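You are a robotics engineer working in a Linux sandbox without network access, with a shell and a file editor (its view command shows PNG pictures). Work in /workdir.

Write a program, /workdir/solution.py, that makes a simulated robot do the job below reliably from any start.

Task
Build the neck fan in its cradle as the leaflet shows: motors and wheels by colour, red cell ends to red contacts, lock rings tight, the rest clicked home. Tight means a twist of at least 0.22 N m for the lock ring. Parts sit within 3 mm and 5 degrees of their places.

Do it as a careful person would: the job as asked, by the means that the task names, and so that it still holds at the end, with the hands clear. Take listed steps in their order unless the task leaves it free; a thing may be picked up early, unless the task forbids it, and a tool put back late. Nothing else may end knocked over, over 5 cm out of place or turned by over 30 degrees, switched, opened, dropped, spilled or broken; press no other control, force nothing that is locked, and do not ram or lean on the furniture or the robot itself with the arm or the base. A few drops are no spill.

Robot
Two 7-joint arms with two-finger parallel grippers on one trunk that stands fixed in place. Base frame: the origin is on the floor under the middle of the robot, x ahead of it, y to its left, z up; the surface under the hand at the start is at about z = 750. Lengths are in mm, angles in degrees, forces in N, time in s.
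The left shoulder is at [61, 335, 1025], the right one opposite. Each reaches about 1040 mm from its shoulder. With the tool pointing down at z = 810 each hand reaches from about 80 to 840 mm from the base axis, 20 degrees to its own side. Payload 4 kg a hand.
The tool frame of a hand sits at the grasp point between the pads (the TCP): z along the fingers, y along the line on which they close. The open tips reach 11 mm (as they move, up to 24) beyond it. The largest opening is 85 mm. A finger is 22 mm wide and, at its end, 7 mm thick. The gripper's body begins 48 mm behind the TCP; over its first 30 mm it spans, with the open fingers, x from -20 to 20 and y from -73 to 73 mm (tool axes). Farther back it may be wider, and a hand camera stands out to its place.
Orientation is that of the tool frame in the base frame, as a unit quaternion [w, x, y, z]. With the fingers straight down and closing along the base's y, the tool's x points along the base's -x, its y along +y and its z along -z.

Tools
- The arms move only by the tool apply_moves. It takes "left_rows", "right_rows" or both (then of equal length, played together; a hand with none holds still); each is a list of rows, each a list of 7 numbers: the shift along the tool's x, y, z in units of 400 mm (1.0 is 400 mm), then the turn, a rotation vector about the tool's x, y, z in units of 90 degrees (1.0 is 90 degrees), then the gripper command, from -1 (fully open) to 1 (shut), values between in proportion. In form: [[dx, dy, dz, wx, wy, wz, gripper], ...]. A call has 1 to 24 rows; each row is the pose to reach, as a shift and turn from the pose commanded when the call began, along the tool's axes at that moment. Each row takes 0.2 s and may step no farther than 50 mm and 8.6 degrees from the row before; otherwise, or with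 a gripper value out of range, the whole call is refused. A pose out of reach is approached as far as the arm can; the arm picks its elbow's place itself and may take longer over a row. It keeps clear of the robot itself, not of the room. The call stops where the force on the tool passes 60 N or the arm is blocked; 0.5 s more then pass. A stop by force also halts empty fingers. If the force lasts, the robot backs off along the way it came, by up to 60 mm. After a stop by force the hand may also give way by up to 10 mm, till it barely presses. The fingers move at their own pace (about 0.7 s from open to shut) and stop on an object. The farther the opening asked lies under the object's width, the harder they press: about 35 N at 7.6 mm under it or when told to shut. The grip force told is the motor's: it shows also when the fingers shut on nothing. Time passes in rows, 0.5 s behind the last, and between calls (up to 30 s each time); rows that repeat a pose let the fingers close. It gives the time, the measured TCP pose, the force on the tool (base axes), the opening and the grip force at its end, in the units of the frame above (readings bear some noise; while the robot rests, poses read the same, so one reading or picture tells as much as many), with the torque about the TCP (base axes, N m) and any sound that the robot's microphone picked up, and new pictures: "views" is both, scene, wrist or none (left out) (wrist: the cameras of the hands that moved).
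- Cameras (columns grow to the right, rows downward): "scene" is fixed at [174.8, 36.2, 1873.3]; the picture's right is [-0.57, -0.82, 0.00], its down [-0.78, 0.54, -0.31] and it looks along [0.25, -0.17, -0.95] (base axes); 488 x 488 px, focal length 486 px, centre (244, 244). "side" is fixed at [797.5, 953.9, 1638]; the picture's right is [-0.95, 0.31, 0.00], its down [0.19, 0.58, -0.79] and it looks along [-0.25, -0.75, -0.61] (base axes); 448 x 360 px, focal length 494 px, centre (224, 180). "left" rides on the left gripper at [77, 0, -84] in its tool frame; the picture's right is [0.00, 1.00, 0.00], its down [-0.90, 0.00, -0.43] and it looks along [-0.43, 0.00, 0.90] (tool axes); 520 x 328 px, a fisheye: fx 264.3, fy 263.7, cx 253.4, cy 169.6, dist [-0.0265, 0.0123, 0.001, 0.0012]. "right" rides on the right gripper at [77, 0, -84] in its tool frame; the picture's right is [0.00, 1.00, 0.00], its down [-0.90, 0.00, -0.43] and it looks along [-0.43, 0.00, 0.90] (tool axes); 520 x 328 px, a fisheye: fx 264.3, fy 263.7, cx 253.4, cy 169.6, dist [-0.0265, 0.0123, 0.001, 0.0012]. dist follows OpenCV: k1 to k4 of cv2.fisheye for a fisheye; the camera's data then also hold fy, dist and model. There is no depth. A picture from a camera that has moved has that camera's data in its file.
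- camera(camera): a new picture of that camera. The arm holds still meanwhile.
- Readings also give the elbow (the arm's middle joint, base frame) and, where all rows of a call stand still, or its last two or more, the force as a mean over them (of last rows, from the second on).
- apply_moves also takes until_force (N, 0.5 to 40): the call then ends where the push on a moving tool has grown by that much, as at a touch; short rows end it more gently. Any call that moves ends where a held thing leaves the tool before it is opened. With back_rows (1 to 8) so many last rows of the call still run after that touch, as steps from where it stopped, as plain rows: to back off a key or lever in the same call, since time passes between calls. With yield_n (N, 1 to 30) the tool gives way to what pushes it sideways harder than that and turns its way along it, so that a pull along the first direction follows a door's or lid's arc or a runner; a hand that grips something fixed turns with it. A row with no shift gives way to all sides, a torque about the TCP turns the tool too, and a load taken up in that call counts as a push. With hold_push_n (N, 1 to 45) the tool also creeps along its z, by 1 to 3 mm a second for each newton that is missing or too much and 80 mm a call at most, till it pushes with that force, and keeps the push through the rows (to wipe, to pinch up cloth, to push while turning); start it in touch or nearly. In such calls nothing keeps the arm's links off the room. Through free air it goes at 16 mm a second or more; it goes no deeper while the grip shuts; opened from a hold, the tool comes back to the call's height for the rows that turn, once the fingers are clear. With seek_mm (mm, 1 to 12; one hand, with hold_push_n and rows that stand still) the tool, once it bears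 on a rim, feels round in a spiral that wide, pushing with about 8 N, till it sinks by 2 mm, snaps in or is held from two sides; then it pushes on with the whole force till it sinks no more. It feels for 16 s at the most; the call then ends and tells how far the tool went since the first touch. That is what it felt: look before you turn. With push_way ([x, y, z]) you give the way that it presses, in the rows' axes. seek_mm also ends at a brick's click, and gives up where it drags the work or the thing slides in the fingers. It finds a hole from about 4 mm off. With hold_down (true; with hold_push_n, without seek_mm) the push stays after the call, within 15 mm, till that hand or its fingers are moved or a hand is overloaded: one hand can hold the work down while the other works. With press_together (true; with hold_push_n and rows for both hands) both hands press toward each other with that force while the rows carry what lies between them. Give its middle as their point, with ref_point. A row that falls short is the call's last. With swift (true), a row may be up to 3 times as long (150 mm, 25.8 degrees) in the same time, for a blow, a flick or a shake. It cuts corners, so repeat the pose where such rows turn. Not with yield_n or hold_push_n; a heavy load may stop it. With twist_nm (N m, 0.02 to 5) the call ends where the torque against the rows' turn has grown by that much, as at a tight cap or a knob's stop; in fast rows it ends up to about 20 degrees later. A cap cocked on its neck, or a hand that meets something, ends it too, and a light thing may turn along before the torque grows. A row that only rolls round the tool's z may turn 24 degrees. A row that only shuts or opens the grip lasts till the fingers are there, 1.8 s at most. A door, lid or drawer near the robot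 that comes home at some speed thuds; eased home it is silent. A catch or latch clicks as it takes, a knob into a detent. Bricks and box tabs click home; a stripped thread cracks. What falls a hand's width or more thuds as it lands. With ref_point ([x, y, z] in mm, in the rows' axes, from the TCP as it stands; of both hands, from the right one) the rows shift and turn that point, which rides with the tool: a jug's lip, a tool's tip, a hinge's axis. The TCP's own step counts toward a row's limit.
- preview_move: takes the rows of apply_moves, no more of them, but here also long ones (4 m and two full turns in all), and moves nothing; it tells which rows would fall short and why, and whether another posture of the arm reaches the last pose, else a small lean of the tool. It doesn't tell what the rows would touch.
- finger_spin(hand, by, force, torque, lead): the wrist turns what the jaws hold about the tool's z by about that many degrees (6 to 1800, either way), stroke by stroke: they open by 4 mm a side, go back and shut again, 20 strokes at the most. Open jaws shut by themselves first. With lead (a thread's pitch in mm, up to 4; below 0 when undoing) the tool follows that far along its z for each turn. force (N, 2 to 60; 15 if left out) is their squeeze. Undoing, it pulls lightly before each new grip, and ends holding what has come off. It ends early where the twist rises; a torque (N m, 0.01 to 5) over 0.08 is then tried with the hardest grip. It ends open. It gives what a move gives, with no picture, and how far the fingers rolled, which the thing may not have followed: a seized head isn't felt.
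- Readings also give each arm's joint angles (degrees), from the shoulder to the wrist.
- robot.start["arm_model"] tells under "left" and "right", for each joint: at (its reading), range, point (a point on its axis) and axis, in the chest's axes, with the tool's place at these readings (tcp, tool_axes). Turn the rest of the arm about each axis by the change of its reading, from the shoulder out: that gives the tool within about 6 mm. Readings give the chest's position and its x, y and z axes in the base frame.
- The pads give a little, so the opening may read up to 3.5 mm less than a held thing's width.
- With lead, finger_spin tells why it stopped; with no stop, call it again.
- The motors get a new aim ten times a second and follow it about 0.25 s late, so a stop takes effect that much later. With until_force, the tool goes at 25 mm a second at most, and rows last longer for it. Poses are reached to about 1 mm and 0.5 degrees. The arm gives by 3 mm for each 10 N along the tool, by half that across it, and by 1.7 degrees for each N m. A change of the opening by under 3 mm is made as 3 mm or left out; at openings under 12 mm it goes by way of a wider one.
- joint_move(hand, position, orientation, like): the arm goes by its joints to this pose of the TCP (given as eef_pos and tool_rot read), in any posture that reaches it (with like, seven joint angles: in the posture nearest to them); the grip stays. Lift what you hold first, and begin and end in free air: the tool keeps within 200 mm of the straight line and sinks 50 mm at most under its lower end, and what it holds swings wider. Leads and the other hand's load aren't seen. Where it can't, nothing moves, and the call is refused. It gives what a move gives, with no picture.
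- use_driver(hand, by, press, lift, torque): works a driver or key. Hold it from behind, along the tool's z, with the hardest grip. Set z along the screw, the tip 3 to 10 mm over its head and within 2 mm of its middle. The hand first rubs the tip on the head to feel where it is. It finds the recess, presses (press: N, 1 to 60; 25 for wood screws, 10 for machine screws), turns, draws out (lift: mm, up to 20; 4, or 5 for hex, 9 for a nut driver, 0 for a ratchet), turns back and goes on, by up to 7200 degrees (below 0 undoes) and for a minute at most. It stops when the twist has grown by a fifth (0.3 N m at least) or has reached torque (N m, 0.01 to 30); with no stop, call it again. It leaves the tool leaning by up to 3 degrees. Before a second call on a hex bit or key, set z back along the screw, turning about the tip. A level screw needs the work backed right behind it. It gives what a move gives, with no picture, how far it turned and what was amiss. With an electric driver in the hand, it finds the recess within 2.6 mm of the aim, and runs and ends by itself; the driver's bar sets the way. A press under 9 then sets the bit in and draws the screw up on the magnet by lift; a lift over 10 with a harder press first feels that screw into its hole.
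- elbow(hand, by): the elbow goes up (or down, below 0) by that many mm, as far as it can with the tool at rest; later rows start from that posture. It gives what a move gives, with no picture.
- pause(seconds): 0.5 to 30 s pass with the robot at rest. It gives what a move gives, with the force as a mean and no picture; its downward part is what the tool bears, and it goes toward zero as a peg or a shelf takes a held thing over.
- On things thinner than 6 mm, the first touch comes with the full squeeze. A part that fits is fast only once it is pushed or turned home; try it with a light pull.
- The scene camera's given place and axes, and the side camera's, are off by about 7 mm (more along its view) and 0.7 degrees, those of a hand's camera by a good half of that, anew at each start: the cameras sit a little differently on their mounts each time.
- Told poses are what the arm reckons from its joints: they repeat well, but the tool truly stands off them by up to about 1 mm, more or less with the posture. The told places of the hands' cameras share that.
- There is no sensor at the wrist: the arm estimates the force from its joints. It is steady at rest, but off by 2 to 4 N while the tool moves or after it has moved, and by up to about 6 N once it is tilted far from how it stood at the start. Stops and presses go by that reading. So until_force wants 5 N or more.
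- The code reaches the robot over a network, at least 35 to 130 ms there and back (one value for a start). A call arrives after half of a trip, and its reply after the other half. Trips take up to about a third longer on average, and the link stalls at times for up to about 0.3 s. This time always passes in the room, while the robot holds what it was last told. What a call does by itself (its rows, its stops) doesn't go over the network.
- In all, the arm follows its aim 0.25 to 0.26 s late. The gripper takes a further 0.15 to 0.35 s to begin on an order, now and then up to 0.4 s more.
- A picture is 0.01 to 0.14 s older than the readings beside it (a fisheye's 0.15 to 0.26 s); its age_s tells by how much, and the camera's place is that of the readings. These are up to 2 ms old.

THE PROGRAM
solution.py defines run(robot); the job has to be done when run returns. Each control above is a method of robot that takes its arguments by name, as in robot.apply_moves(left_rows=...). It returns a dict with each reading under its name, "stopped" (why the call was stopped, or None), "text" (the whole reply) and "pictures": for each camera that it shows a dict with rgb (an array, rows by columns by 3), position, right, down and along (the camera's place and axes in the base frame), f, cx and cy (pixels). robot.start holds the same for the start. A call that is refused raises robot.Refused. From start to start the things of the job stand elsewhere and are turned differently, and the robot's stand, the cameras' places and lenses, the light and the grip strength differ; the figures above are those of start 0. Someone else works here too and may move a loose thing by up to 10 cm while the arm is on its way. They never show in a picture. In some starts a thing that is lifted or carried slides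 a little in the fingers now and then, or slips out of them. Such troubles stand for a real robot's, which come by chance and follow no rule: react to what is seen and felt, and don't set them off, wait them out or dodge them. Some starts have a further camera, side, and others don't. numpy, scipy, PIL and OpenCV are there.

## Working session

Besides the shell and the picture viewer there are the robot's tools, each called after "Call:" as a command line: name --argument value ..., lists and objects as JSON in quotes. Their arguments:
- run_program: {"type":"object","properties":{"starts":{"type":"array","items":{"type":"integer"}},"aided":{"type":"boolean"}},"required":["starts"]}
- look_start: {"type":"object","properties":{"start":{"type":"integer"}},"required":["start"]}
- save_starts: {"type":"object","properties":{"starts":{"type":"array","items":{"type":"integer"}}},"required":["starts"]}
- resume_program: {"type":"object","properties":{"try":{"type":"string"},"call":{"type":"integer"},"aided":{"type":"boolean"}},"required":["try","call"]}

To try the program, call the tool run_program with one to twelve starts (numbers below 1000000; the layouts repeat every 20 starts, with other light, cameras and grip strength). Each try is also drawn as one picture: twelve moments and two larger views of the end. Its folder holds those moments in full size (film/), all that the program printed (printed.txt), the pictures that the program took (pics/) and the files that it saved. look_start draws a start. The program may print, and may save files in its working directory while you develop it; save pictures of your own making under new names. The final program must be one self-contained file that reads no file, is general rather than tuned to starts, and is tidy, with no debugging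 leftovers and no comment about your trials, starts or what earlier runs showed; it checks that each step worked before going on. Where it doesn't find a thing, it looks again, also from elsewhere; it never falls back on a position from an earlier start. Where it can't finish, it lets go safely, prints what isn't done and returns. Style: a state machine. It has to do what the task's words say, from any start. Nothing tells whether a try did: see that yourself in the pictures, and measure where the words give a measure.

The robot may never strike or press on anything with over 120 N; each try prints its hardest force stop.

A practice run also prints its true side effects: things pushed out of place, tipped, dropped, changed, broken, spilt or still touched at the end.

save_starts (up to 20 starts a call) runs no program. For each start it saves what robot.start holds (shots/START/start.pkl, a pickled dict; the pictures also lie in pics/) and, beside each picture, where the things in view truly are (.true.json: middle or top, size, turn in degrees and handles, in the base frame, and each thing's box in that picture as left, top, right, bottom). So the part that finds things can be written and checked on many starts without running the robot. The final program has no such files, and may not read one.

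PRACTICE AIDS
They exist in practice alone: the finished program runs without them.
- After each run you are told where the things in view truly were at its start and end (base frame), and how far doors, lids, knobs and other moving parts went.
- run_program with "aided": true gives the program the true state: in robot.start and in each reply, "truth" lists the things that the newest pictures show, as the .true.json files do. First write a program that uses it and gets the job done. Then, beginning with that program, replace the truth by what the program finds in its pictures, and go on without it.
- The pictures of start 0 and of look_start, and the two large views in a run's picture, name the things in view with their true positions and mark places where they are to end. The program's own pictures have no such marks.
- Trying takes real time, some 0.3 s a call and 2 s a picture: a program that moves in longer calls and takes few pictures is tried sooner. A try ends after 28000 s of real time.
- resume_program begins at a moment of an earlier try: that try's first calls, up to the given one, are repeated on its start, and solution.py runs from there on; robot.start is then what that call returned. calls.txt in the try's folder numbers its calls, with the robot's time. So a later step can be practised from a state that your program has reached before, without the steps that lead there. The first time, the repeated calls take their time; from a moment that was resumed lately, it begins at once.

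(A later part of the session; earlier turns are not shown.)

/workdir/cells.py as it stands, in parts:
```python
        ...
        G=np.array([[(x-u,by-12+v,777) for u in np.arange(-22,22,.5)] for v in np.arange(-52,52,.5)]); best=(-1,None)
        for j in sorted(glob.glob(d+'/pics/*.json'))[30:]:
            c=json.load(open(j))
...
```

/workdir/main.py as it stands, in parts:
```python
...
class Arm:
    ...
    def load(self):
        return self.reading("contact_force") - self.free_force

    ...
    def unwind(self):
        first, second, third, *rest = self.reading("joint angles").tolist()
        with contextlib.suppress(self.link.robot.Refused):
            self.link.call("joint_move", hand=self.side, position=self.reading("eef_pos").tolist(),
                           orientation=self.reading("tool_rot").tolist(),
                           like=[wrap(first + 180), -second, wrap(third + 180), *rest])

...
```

View /workdir/runs/047_start116/film.png

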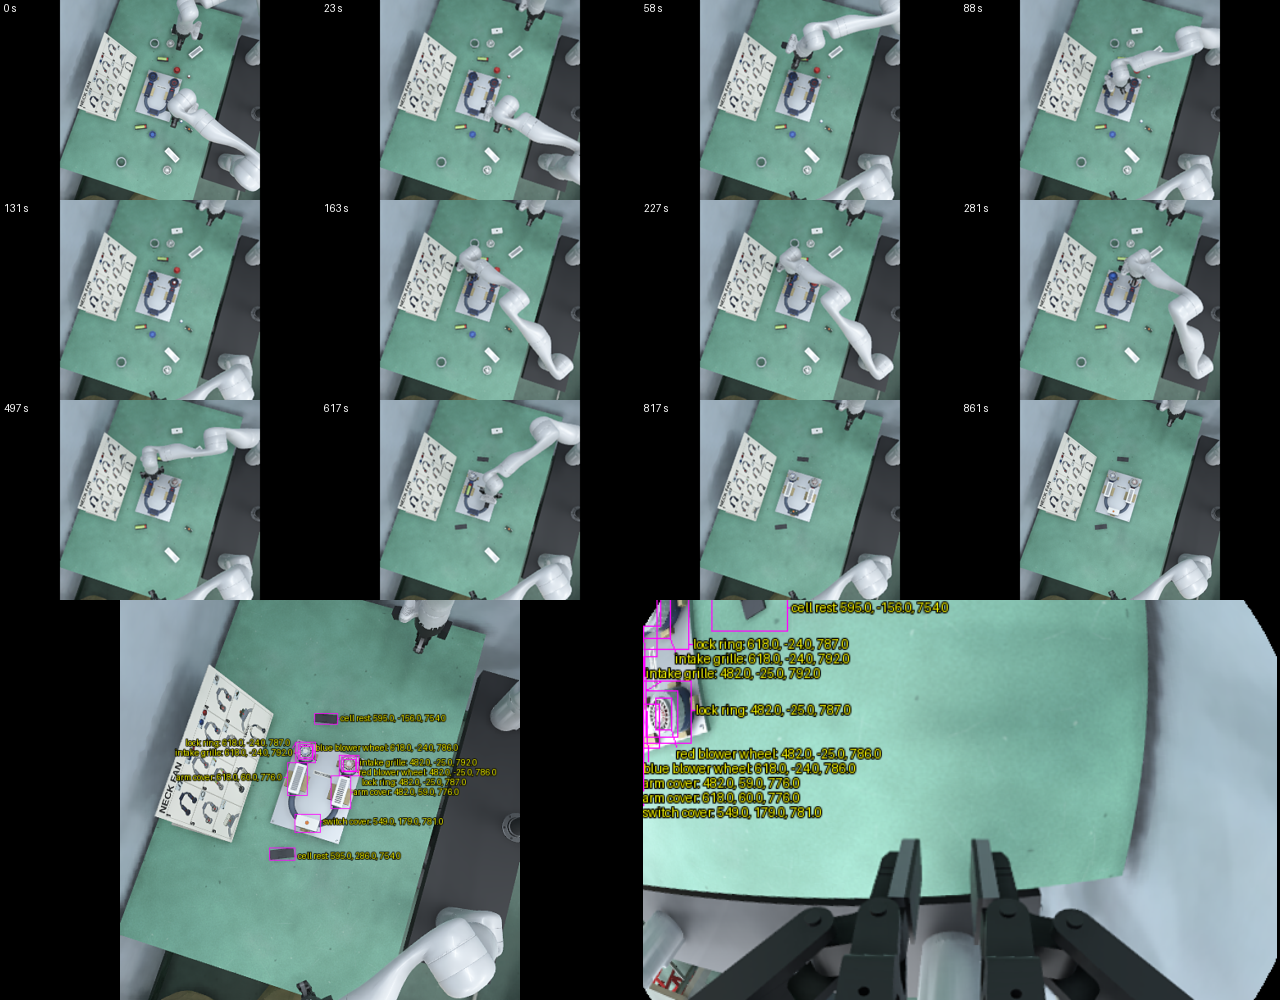

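Call:
run_program --starts '[100,101,102,103,104,105,106,107,108,109]'

```text
start 100: the program ran to its end; ended at 684 s after 467 calls; force stops 0; side effects: none; picture: runs/048_start100/film.png
truly, at the start (base frame, mm): intake grille middle [389.0, -331.0, 759.0], turned 127.0 degrees; intake grille middle [647.0, 219.0, 759.0], turned -109.0 degrees; red motor middle [344.0, -202.0, 761.0], turned 113.0 degrees; blue motor middle [373.0, -39.0, 761.0], turned 66.0 degrees; red blower wheel middle [364.0, -470.0, 761.0], turned -49.0 degrees; blue blower wheel middle [527.0, 72.0, 761.0], turned 113.0 degrees; lock ring middle [683.0, -420.0, 758.0], turned -35.0 degrees; lock ring middle [536.0, 309.0, 758.0], turned 178.0 degrees; battery cell middle [646.0, -317.0, 763.0], turned -77.0 degrees; battery cell middle [695.0, 37.0, 759.0], turned 110.0 degrees; arm cover middle [536.0, -444.0, 759.0], turned 88.0 degrees; arm cover middle [427.0, 176.0, 759.0], turned -108.0 degrees; switch board middle [345.0, 361.0, 764.0], turned 148.0 degrees; switch cover middle [386.0, -594.0, 759.0], turned 139.0 degrees; cell rest middle [645.0, 59.0, 754.0], turned 23.0 degrees; neck band middle [550.0, -129.0, 772.0], turned 0.0 degrees
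truly, at the end (base frame, mm): intake grille middle [618.0, -225.0, 792.0], turned 173.0 degrees; intake grille middle [482.0, -225.0, 792.0], turned -109.0 degrees; red motor middle [482.0, -225.0, 780.0], turned 128.0 degrees; blue motor middle [618.0, -224.0, 780.0], turned 66.0 degrees; red blower wheel middle [482.0, -225.0, 786.0], turned 26.0 degrees; blue blower wheel middle [618.0, -224.0, 786.0], turned 113.0 degrees; lock ring middle [618.0, -224.0, 787.0], turned 23.0 degrees; lock ring middle [482.0, -225.0, 787.0], turned 155.0 degrees; battery cell middle [618.0, -140.0, 772.0], turned 1.0 degrees; battery cell middle [482.0, -141.0, 772.0], turned -179.0 degrees; arm cover middle [618.0, -140.0, 776.0], turned -180.0 degrees; arm cover middle [482.0, -141.0, 776.0], turned -180.0 degrees; switch board middle [549.0, -21.0, 780.0], turned -179.0 degrees; switch cover middle [549.0, -21.0, 781.0], turned -179.0 degrees; cell rest middle [646.0, -317.0, 754.0], turned 13.0 degrees
The neck fan is built.

start 101: the program ran to its end; ended at 935 s after 620 calls; force stops 0; side effects: none; picture: runs/048_start101/film.png
truly, at the start (base frame, mm): intake grille middle [500.0, -385.0, 759.0], turned 12.0 degrees; intake grille middle [404.0, 369.0, 759.0], turned 142.0 degrees; red motor middle [348.0, -21.0, 761.0], turned 77.0 degrees; blue motor middle [336.0, 174.0, 761.0], turned -169.0 degrees; red blower wheel middle [327.0, -223.0, 761.0], turned 40.0 degrees; blue blower wheel middle [387.0, 211.0, 761.0], turned -84.0 degrees; lock ring middle [583.0, -339.0, 758.0], turned -82.0 degrees; lock ring middle [660.0, 342.0, 758.0], turned 30.0 degrees; battery cell middle [492.0, -138.0, 759.0], turned 108.0 degrees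; battery cell middle [564.0, 216.0, 763.0], turned -89.0 degrees; arm cover middle [561.0, -242.0, 759.0], turned -83.0 degrees; arm cover middle [508.0, 397.0, 759.0], turned -3.0 degrees; switch board middle [263.0, 152.0, 764.0], turned -171.0 degrees; switch cover middle [733.0, -221.0, 759.0], turned 120.0 degrees; cell rest middle [524.0, 220.0, 754.0], turned -8.0 degrees; cell rest middle [560.0, -165.0, 754.0], turned 0.0 degrees
truly, at the end (base frame, mm): intake grille middle [618.0, -74.0, 792.0], turned 91.0 degrees; intake grille middle [482.0, -76.0, 792.0], turned 143.0 degrees; red motor middle [482.0, -75.0, 780.0], turned 78.0 degrees; blue motor middle [618.0, -75.0, 780.0], turned -161.0 degrees; red blower wheel middle [482.0, -75.0, 786.0], turned 70.0 degrees; blue blower wheel middle [618.0, -75.0, 786.0], turned -144.0 degrees; lock ring middle [618.0, -75.0, 787.0], turned -19.0 degrees; lock ring middle [482.0, -75.0, 787.0], turned 18.0 degrees; battery cell middle [618.0, 9.0, 772.0], turned 0.0 degrees; battery cell middle [482.0, 9.0, 772.0], turned 0.0 degrees; arm cover middle [482.0, 9.0, 776.0], turned 0.0 degrees; arm cover middle [618.0, 9.0, 776.0], turned -180.0 degrees; switch board middle [549.0, 129.0, 780.0], turned -180.0 degrees; switch cover middle [549.0, 129.0, 781.0], turned -179.0 degrees; cell rest middle [560.0, -165.0, 754.0], turned 0.0 degrees; cell rest middle [524.0, 220.0, 754.0], turned -8.0 degrees
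The blue motor has slipped out of the fingers.
The neck fan is built.

start 102: the program ran to its end; ended at 701 s after 479 calls; force stops 0; side effects: none; picture: runs/048_start102/film.png
truly, at the start (base frame, mm): intake grille middle [585.0, -379.0, 759.0], turned -20.0 degrees; intake grille middle [774.0, 272.0, 759.0], turned 125.0 degrees; red motor middle [331.0, 8.0, 761.0], turned -52.0 degrees; blue motor middle [657.0, 172.0, 761.0], turned 79.0 degrees; red blower wheel middle [318.0, -92.0, 761.0], turned 39.0 degrees; blue blower wheel middle [413.0, 336.0, 761.0], turned 147.0 degrees; lock ring middle [500.0, -286.0, 758.0], turned -15.0 degrees; lock ring middle [642.0, 400.0, 758.0], turned -79.0 degrees; battery cell middle [545.0, -171.0, 763.0], turned -91.0 degrees; battery cell middle [600.0, 252.0, 759.0], turned -143.0 degrees; arm cover middle [387.0, -471.0, 759.0], turned 58.0 degrees; arm cover middle [363.0, 88.0, 759.0], turned 173.0 degrees; switch board middle [361.0, 196.0, 764.0], turned 40.0 degrees; switch cover middle [360.0, -317.0, 759.0], turned 95.0 degrees; cell rest middle [545.0, -171.0, 754.0], turned -1.0 degrees; cell rest middle [560.0, 215.0, 754.0], turned 0.0 degrees
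truly, at the end (base frame, mm): intake grille middle [618.0, -74.0, 792.0], turned 45.0 degrees; intake grille middle [482.0, -76.0, 792.0], turned 98.0 degrees; red motor middle [482.0, -75.0, 780.0], turned -51.0 degrees; blue motor middle [618.0, -75.0, 780.0], turned 5.0 degrees; red blower wheel middle [482.0, -75.0, 786.0], turned 40.0 degrees; blue blower wheel middle [618.0, -75.0, 786.0], turned 146.0 degrees; lock ring middle [618.0, -75.0, 787.0], turned 34.0 degrees; lock ring middle [482.0, -75.0, 787.0], turned -92.0 degrees; battery cell middle [482.0, 9.0, 773.0], turned 1.0 degrees; battery cell middle [618.0, 9.0, 772.0], turned 1.0 degrees; arm cover middle [618.0, 9.0, 776.0], turned -180.0 degrees; arm cover middle [482.0, 9.0, 776.0], turned -180.0 degrees; switch board middle [549.0, 129.0, 780.0], turned 0.0 degrees; switch cover middle [549.0, 129.0, 781.0], turned -180.0 degrees; cell rest middle [545.0, -171.0, 754.0], turned -1.0 degrees; cell rest middle [560.0, 215.0, 754.0], turned 0.0 degrees
The neck fan is built.

start 103: the program ran to its end; ended at 789 s after 503 calls; force stops 0; side effects: none; picture: runs/048_start103/film.png
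truly, at the start (base frame, mm): intake grille middle [753.0, -455.0, 759.0], turned -176.0 degrees; intake grille middle [633.0, 289.0, 759.0], turned 3.0 degrees; red motor middle [420.0, -304.0, 761.0], turned -119.0 degrees; blue motor middle [311.0, -16.0, 761.0], turned -74.0 degrees; red blower wheel middle [435.0, -367.0, 761.0], turned -19.0 degrees; blue blower wheel middle [324.0, 61.0, 761.0], turned -58.0 degrees; lock ring middle [482.0, -456.0, 758.0], turned 134.0 degrees; lock ring middle [529.0, 169.0, 758.0], turned 175.0 degrees; battery cell middle [571.0, -410.0, 761.0], turned -163.0 degrees; battery cell middle [471.0, 44.0, 759.0], turned 74.0 degrees; arm cover middle [770.0, -339.0, 759.0], turned 7.0 degrees; arm cover middle [336.0, -136.0, 759.0], turned -36.0 degrees; switch board middle [627.0, 156.0, 764.0], turned -77.0 degrees; switch cover middle [380.0, -482.0, 759.0], turned -162.0 degrees; cell rest middle [558.0, -362.0, 754.0], turned -23.0 degrees; cell rest middle [560.0, 65.0, 754.0], turned 0.0 degrees
truly, at the end (base frame, mm): intake grille middle [618.0, -224.0, 792.0], turned -117.0 degrees; intake grille middle [482.0, -226.0, 792.0], turned -10.0 degrees; red motor middle [482.0, -225.0, 780.0], turned -78.0 degrees; blue motor middle [618.0, -224.0, 780.0], turned -75.0 degrees; red blower wheel middle [482.0, -225.0, 786.0], turned 26.0 degrees; blue blower wheel middle [618.0, -224.0, 786.0], turned -73.0 degrees; lock ring middle [482.0, -225.0, 787.0], turned 178.0 degrees; lock ring middle [618.0, -224.0, 787.0], turned 159.0 degrees; battery cell middle [618.0, -140.0, 773.0], turned 1.0 degrees; battery cell middle [482.0, -141.0, 772.0], turned 1.0 degrees; arm cover middle [618.0, -140.0, 776.0],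 turned 180.0 degrees; arm cover middle [482.0, -141.0, 776.0], turned 0.0 degrees; switch board middle [549.0, -21.0, 780.0], turned 1.0 degrees; switch cover middle [549.0, -21.0, 781.0], turned -179.0 degrees; cell rest middle [558.0, -362.0, 754.0], turned -23.0 degrees; cell rest middle [560.0, 65.0, 754.0], turned 0.0 degrees
The lock ring has slid in the fingers, so it is gripped anew.
The arm cover has slid in the fingers, so it is gripped anew.
The neck fan is built.

start 104: the program ran to its end; ended at 808 s after 542 calls; force stops 0; side effects: none; picture: runs/048_start104/film.png
truly, at the start (base frame, mm): intake grille middle [332.0, -283.0, 759.0], turned 144.0 degrees; intake grille middle [352.0, 13.0, 759.0], turned 127.0 degrees; red motor middle [411.0, -54.0, 761.0], turned -29.0 degrees; blue motor middle [387.0, 135.0, 761.0], turned 42.0 degrees; red blower wheel middle [552.0, -316.0, 761.0], turned -157.0 degrees; blue blower wheel middle [426.0, 225.0, 761.0], turned -45.0 degrees; lock ring middle [672.0, -445.0, 758.0], turned -151.0 degrees; lock ring middle [553.0, 373.0, 758.0], turned 162.0 degrees; battery cell middle [535.0, -186.0, 759.0], turned 96.0 degrees; battery cell middle [581.0, 163.0, 761.0], turned 49.0 degrees; arm cover middle [653.0, -317.0, 759.0], turned -79.0 degrees; arm cover middle [704.0, 330.0, 759.0], turned -127.0 degrees; switch board middle [407.0, 463.0, 764.0], turned 99.0 degrees; switch cover middle [388.0, -149.0, 759.0], turned -40.0 degrees; cell rest middle [560.0, -215.0, 754.0], turned 0.0 degrees; cell rest middle [532.0, 203.0, 754.0], turned -14.0 degrees
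truly, at the end (base frame, mm): intake grille middle [482.0, -125.0, 792.0], turned 174.0 degrees; intake grille middle [619.0, -124.0, 792.0], turned 158.0 degrees; red blower wheel middle [482.0, -125.0, 786.0], turned -112.0 degrees; blue blower wheel middle [618.0, -124.0, 786.0], turned -30.0 degrees; lock ring middle [618.0, -124.0, 787.0], turned -71.0 degrees; lock ring middle [482.0, -125.0, 787.0], turned 154.0 degrees; battery cell middle [618.0, -40.0, 772.0], turned 0.0 degrees; battery cell middle [482.0, -41.0, 772.0], turned 1.0 degrees; arm cover middle [618.0, -40.0, 776.0], turned 0.0 degrees; arm cover middle [482.0, -41.0, 776.0], turned -180.0 degrees; switch board middle [549.0, 79.0, 780.0], turned 0.0 degrees; switch cover middle [549.0, 79.0, 781.0], turned 0.0 degrees; cell rest middle [560.0, -215.0, 754.0], turned 0.0 degrees; cell rest middle [532.0, 203.0, 754.0], turned -14.0 degrees
The neck fan is built.

start 105: the program ran to its end; ended at 741 s after 501 calls; force stops 0; side effects: none; picture: runs/048_start105/film.png
truly, at the start (base frame, mm): intake grille middle [287.0, -307.0, 759.0], turned -53.0 degrees; intake grille middle [366.0, 253.0, 759.0], turned -63.0 degrees; red motor middle [412.0, -271.0, 761.0], turned 55.0 degrees; blue motor middle [376.0, 186.0, 761.0], turned -110.0 degrees; red blower wheel middle [367.0, -176.0, 761.0], turned -96.0 degrees; blue blower wheel middle [515.0, 294.0, 761.0], turned -10.0 degrees; lock ring middle [540.0, -384.0, 758.0], turned 0.0 degrees; lock ring middle [544.0, 403.0, 758.0], turned 45.0 degrees; battery cell middle [620.0, -274.0, 759.0], turned -89.0 degrees; battery cell middle [633.0, 161.0, 759.0], turned 139.0 degrees; arm cover middle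 [688.0, -387.0, 759.0], turned 97.0 degrees; arm cover middle [354.0, 1.0, 759.0], turned -77.0 degrees; switch board middle [312.0, 358.0, 764.0], turned -68.0 degrees; switch cover middle [382.0, -443.0, 759.0], turned -82.0 degrees; cell rest middle [560.0, -215.0, 754.0], turned 0.0 degrees; neck band middle [550.0, -29.0, 772.0], turned 0.0 degrees
truly, at the end (base frame, mm): intake grille middle [618.0, -125.0, 792.0], turned 22.0 degrees; intake grille middle [482.0, -125.0, 792.0], turned -48.0 degrees; red motor middle [482.0, -125.0, 780.0], turned 84.0 degrees; blue motor middle [618.0, -125.0, 780.0], turned -91.0 degrees; red blower wheel middle [482.0, -125.0, 786.0], turned -81.0 degrees; blue blower wheel middle [618.0, -125.0, 786.0], turned -40.0 degrees; lock ring middle [618.0, -125.0, 787.0], turned 65.0 degrees; lock ring middle [482.0, -125.0, 787.0], turned 17.0 degrees; battery cell middle [618.0, -41.0, 772.0], turned 0.0 degrees; battery cell middle [482.0, -41.0, 772.0], turned 180.0 degrees; arm cover middle [618.0, -41.0, 776.0], turned 180.0 degrees; arm cover middle [482.0, -41.0, 776.0], turned 0.0 degrees; switch board middle [551.0, 79.0, 780.0], turned 0.0 degrees; switch cover middle [551.0, 79.0, 781.0], turned 0.0 degrees; cell rest middle [560.0, -215.0, 754.0], turned 0.0 degrees; cell rest middle [560.0, 165.0, 754.0], turned 0.0 degrees
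The neck fan is built.

start 106: the program ran to its end; ended at 683 s after 472 calls; force stops 0; side effects: none; picture: runs/048_start106/film.png
truly, at the start (base frame, mm): intake grille middle [511.0, -466.0, 759.0], turned 84.0 degrees; intake grille middle [332.0, 24.0, 759.0], turned 64.0 degrees; red motor middle [414.0, -213.0, 761.0], turned -175.0 degrees; blue motor middle [397.0, 185.0, 761.0], turned -144.0 degrees; red blower wheel middle [317.0, -248.0, 761.0], turned -109.0 degrees; blue blower wheel middle [463.0, 148.0, 761.0], turned 111.0 degrees; lock ring middle [689.0, -348.0, 758.0], turned -121.0 degrees; lock ring middle [551.0, 314.0, 758.0], turned 158.0 degrees; battery cell middle [703.0, -264.0, 762.0], turned 96.0 degrees; battery cell middle [627.0, 168.0, 759.0], turned -75.0 degrees; arm cover middle [494.0, -335.0, 759.0], turned -89.0 degrees; arm cover middle [646.0, 347.0, 759.0], turned 33.0 degrees; switch board middle [429.0, 370.0, 764.0], turned -88.0 degrees; switch cover middle [346.0, -381.0, 759.0], turned 60.0 degrees; cell rest middle [560.0, 115.0, 754.0], turned 0.0 degrees; neck band middle [550.0, -79.0, 772.0], turned 0.0 degrees
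truly, at the end (base frame, mm): intake grille middle [482.0, -175.0, 792.0], turned 144.0 degrees; intake grille middle [618.0, -175.0, 792.0], turned 78.0 degrees; red motor middle [482.0, -175.0, 780.0], turned -146.0 degrees; blue motor middle [618.0, -175.0, 780.0], turned -144.0 degrees; red blower wheel middle [482.0, -175.0, 786.0], turned -79.0 degrees; blue blower wheel middle [618.0, -175.0, 786.0], turned 112.0 degrees; lock ring middle [618.0, -175.0, 787.0], turned -75.0 degrees; lock ring middle [482.0, -175.0, 787.0], turned 134.0 degrees; battery cell middle [482.0, -91.0, 772.0], turned 0.0 degrees; battery cell middle [618.0, -91.0, 773.0], turned 0.0 degrees; arm cover middle [618.0, -91.0, 776.0], turned 0.0 degrees; arm cover middle [482.0, -91.0, 776.0], turned 0.0 degrees; switch board middle [550.0, 29.0, 780.0], turned -180.0 degrees; switch cover middle [550.0, 29.0, 781.0], turned 0.0 degrees; cell rest middle [651.0, -268.0, 754.0], turned 7.0 degrees; cell rest middle [560.0, 115.0, 754.0], turned 0.0 degrees
The neck fan is built.

start 107: the program ran to its end; ended at 719 s after 474 calls; force stops 0; side effects: none; picture: runs/048_start107/film.png
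truly, at the start (base frame, mm): intake grille middle [792.0, -417.0, 759.0], turned -23.0 degrees; intake grille middle [365.0, -78.0, 759.0], turned 89.0 degrees; red motor middle [410.0, -226.0, 761.0], turned -79.0 degrees; blue motor middle [441.0, 79.0, 761.0], turned 112.0 degrees; red blower wheel middle [454.0, -381.0, 761.0], turned -84.0 degrees; blue blower wheel middle [359.0, 85.0, 761.0], turned 175.0 degrees; lock ring middle [551.0, -417.0, 758.0], turned 90.0 degrees; lock ring middle [546.0, 204.0, 758.0], turned -85.0 degrees; battery cell middle [655.0, -320.0, 759.0], turned -52.0 degrees; battery cell middle [499.0, 78.0, 759.0], turned 177.0 degrees; arm cover middle [431.0, -595.0, 759.0], turned 98.0 degrees; arm cover middle [434.0, 255.0, 759.0], turned 133.0 degrees; switch board middle [328.0, 293.0, 764.0], turned -94.0 degrees; switch cover middle [379.0, -367.0, 759.0], turned 69.0 degrees; cell rest middle [560.0, -315.0, 754.0], turned 0.0 degrees; cell rest middle [560.0, 65.0, 754.0], turned 0.0 degrees
truly, at the end (base frame, mm): intake grille middle [618.0, -225.0, 792.0], turned -67.0 degrees; intake grille middle [482.0, -226.0, 792.0], turned 89.0 degrees; red motor middle [482.0, -225.0, 780.0], turned -49.0 degrees; blue motor middle [618.0, -225.0, 780.0], turned 5.0 degrees; red blower wheel middle [482.0, -225.0, 786.0], turned -24.0 degrees; blue blower wheel middle [618.0, -225.0, 786.0], turned 85.0 degrees; lock ring middle [482.0, -225.0, 787.0], turned 137.0 degrees; lock ring middle [618.0, -225.0, 787.0], turned 171.0 degrees; battery cell middle [482.0, -141.0, 772.0], turned 0.0 degrees; battery cell middle [618.0, -141.0, 772.0], turned 0.0 degrees; arm cover middle [618.0, -141.0, 776.0], turned -180.0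 degrees; arm cover middle [482.0, -141.0, 776.0], turned 0.0 degrees; switch board middle [549.0, -21.0, 780.0], turned 0.0 degrees; switch cover middle [549.0, -21.0, 781.0], turned 0.0 degrees; cell rest middle [560.0, -315.0, 754.0], turned 0.0 degrees; cell rest middle [560.0, 65.0, 754.0], turned 0.0 degrees
The neck fan is built.

start 108: the program ran to its end; ended at 697 s after 473 calls; force stops 0; side effects: none; picture: runs/048_start108/film.png
truly, at the start (base frame, mm): intake grille middle [315.0, -342.0, 759.0], turned -98.0 degrees; intake grille middle [662.0, 164.0, 759.0], turned 88.0 degrees; red motor middle [424.0, -185.0, 761.0], turned -97.0 degrees; blue motor middle [371.0, 84.0, 761.0], turned 132.0 degrees; red blower wheel middle [335.0, -209.0, 761.0], turned -148.0 degrees; blue blower wheel middle [539.0, 235.0, 761.0], turned -96.0 degrees; lock ring middle [496.0, -382.0, 758.0], turned 70.0 degrees; lock ring middle [601.0, 411.0, 758.0], turned 45.0 degrees; battery cell middle [597.0, -224.0, 763.0], turned -95.0 degrees; battery cell middle [567.0, 151.0, 763.0], turned -88.0 degrees; arm cover middle [719.0, -286.0, 759.0], turned -22.0 degrees; arm cover middle [351.0, 422.0, 759.0], turned -100.0 degrees; switch board middle [647.0, 276.0, 764.0], turned 155.0 degrees; switch cover middle [499.0, -470.0, 759.0], turned -137.0 degrees; cell rest middle [567.0, 151.0, 754.0], turned 2.0 degrees; neck band middle [550.0, -29.0, 772.0], turned 0.0 degrees
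truly, at the end (base frame, mm): intake grille middle [618.0, -124.0, 792.0], turned -39.0 degrees; intake grille middle [482.0, -125.0, 792.0], turned 43.0 degrees; red motor middle [482.0, -125.0, 780.0], turned -81.0 degrees; blue motor middle [618.0, -124.0, 780.0], turned 133.0 degrees; red blower wheel middle [482.0, -125.0, 786.0], turned -133.0 degrees; blue blower wheel middle [618.0, -124.0, 786.0], turned -83.0 degrees; lock ring middle [618.0, -124.0, 787.0], turned 133.0 degrees; lock ring middle [482.0, -125.0, 787.0], turned 18.0 degrees; battery cell middle [618.0, -40.0, 772.0], turned 0.0 degrees; battery cell middle [482.0, -41.0, 772.0], turned 0.0 degrees; arm cover middle [618.0, -40.0, 776.0], turned 0.0 degrees; arm cover middle [482.0, -41.0, 776.0], turned -180.0 degrees; switch board middle [549.0, 79.0, 780.0], turned -180.0 degrees; switch cover middle [549.0, 79.0, 781.0], turned -180.0 degrees; cell rest middle [597.0, -225.0, 754.0], turned -5.0 degrees
The neck fan is built.

start 109: the program ran to its end; ended at 715 s after 470 calls; force stops 0; side effects: none; picture: runs/048_start109/film.png
truly, at the start (base frame, mm): intake grille middle [364.0, -389.0, 759.0], turned -14.0 degrees; intake grille middle [380.0, 315.0, 759.0], turned -98.0 degrees; red motor middle [350.0, -237.0, 761.0], turned -89.0 degrees; blue motor middle [425.0, 156.0, 761.0], turned -24.0 degrees; red blower wheel middle [546.0, -292.0, 761.0], turned -63.0 degrees; blue blower wheel middle [397.0, 219.0, 761.0], turned 71.0 degrees; lock ring middle [720.0, -425.0, 758.0], turned -2.0 degrees; lock ring middle [557.0, 343.0, 758.0], turned 12.0 degrees; battery cell middle [631.0, -275.0, 759.0], turned 154.0 degrees; battery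 cell middle [552.0, 235.0, 759.0], turned -139.0 degrees; arm cover middle [346.0, -37.0, 759.0], turned -53.0 degrees; arm cover middle [630.0, 264.0, 759.0], turned -6.0 degrees; switch board middle [262.0, 43.0, 764.0], turned -98.0 degrees; switch cover middle [497.0, -427.0, 759.0], turned 136.0 degrees; cell rest middle [560.0, 165.0, 754.0], turned 0.0 degrees; cell rest middle [560.0, -215.0, 754.0], turned 0.0 degrees
truly, at the end (base frame, mm): intake grille middle [618.0, -124.0, 792.0], turned 62.0 degrees; intake grille middle [483.0, -125.0, 792.0], turned -98.0 degrees; red motor middle [482.0, -125.0, 780.0], turned -58.0 degrees; blue motor middle [618.0, -124.0, 780.0], turned -22.0 degrees; red blower wheel middle [482.0, -125.0, 786.0], turned -18.0 degrees; blue blower wheel middle [618.0, -124.0, 786.0], turned 71.0 degrees; lock ring middle [618.0, -124.0, 787.0], turned 58.0 degrees; lock ring middle [482.0, -125.0, 787.0], turned -2.0 degrees; battery cell middle [618.0, -40.0, 772.0], turned 0.0 degrees; arm cover middle [618.0, -40.0, 776.0], turned 0.0 degrees; arm cover middle [482.0, -41.0, 776.0], turned 0.0 degrees; switch board middle [549.0, 79.0, 780.0], turned 0.0 degrees; switch cover middle [549.0, 79.0, 781.0], turned -180.0 degrees; cell rest middle [560.0, -215.0, 754.0], turned 0.0 degrees; cell rest middle [560.0, 165.0, 754.0], turned 0.0 degrees
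The neck fan is built.
```

```bash
cd /workdir; python cells.py 048; head -3 runs/048_start101/calls.txt | cut -c1-200; ls runs/048_start101; cat runs/04[78]_*/calls.txt | grep -oiE "thud|crack[a-z]*" | sort | uniq -c; cmp solution.py main.py && echo same
```

```text
1 5.1 s apply_moves
2 6.7 s apply_moves
3 11.7 s apply_moves
calls.txt
film
film.png
pics
printed.txt
solution.py
same
```

View /workdir/v/cells.png

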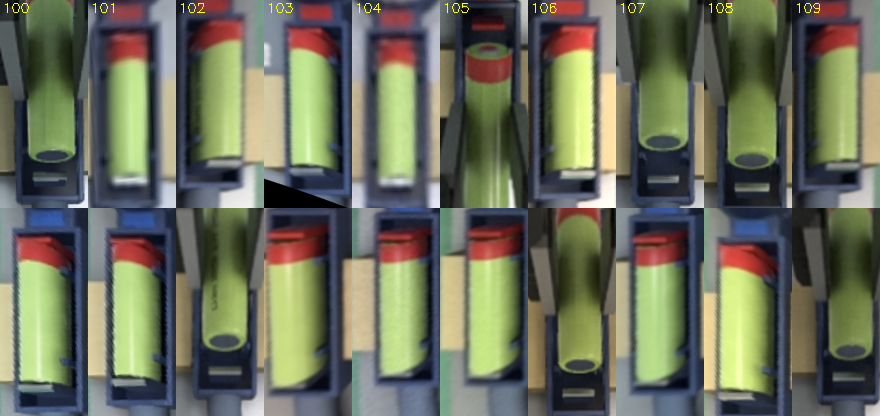

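View /workdir/runs/048_start101/film.png

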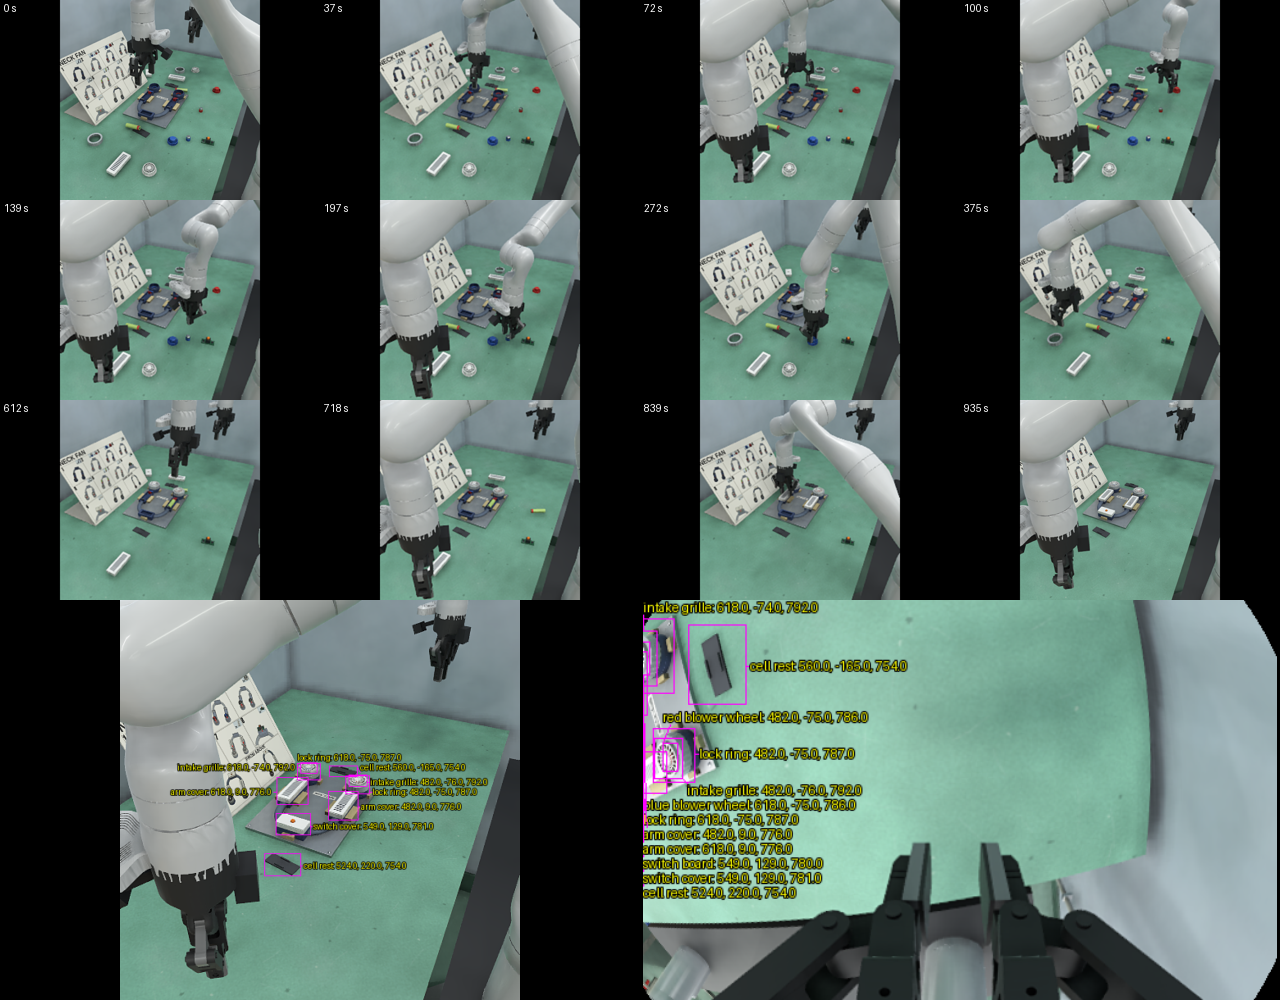

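```bash
cd /workdir; cat > steps.py <<'E'
"""steps.py RUNDIR FROM TO : sheet of the program's pictures between two calls"""
import sys,glob,json,cv2,numpy as np
d=glob.glob('runs/'+sys.argv[1])[0]; a,b=int(sys.argv[2]),int(sys.argv[3]); ims=[]
T={int(l.split()[0]):l.split()[1] for l in open(d+'/calls.txt') if l[0].isdigit()}
for j in sorted(glob.glob(d+'/pics/*.json')):
    n=int(j.split('/')[-1].split('_')[0]); c=json.load(open(j))
    if a<=n<=b and 'dist' in c and c['position'][2]<1050:
        im=cv2.resize(cv2.imread(j[:-4]+'png')[40:300,110:400],None,fx=.72,fy=.72,interpolation=cv2.INTER_AREA)
        cv2.putText(im,f"{n} {j[-9:-5]} {T.get(n)}",(2,12),0,.42,(0,255,255)); ims.append(im)
ims=ims[:24]
while len(ims)%6: ims.append(np.zeros_like(ims[0]))
cv2.imwrite('v/steps.png',np.vstack([np.hstack(ims[i:i+6]) for i in range(0,len(ims),6)]))
E
for d in runs/04[78]_*; do python - "$d" <<'E'
import sys,glob,json
d=sys.argv[1]; hi=[]
for j in sorted(glob.glob(d+'/pics/*.json')):
    c=json.load(open(j)); n=int(j.split('/')[-1].split('_')[0])
    if 'dist' in c and c['position'][2]>1060 and n>90: hi.append(n)
print(d[9:],len(open(d+'/calls.txt').readlines()),len(hi),[n for i,n in enumerate(hi) if i==0 or n-hi[i-1]>12])
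E
done; awk '$2>560 && $2<600' runs/048_start101/calls.txt | head -2;  awk '$2>735 && $2<760' runs/048_start101/calls.txt | tail -1
```

```text
start110 469 0 []
start111 473 0 []
start112 480 1 [154]
start113 485 0 []
start114 491 1 [317]
start115 571 26 [185, 379, 436]
start116 549 12 [460]
start117 469 0 []
start118 582 26 [325, 382, 436]
start119 479 1 [186]
start100 467 0 []
start101 620 37 [128, 420, 484]
start102 479 0 []
start103 503 0 []
start104 542 25 [348, 403]
start105 501 2 [117, 192]
start106 472 1 [191]
start107 474 1 [114]
start108 473 0 []
start109 470 0 []
347 561.1 s apply_moves
348 564.7 s apply_moves
474 756.5 s apply_moves
```

```bash
cd /workdir; python steps.py '048_start101' 370 530; cp v/steps.png v/s101.png; python steps.py '048_start104' 300 450; cp v/steps.png v/s104.png; sed -n '375,422p' runs/048_start101/calls.txt | awk '{printf "%s:%s:%s ",$1,$2,substr($4,1,3)}'
```

```text
375:597.6:cam 376:601.0:app 377:603.0:app 378:603.1:cam 379:604.7:app 380:604.8:cam 381:606.4:app 382:606.5:cam 383:609.0:app 384:609.0:cam 385:610.7:app 386:610.8:cam 387:612.4:app 388:612.5:cam 389:615.9:app 390:618.0:app 391:618.1:cam 392:619.8:app 393:619.9:cam 394:621.5:app 395:621.6:cam 396:624.0:app 397:624.1:cam 398:625.7:app 399:625.8:cam 400:627.4:app 401:627.5:cam 402:630.9:app 403:635.4:app 404:635.5:cam 405:638.1:app 406:638.2:cam 407:640.8:app 408:642.2:elb 409:642.3:cam 410:646.6:app 411:650.0:app 412:652.6:app 413:652.6:cam 414:655.3:app 415:655.4:cam 416:658.0:app 417:658.1:cam 418:671.5:app 419:674.6:app 420:679.6:app 421:680.8:app 422:684.5:app 
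```

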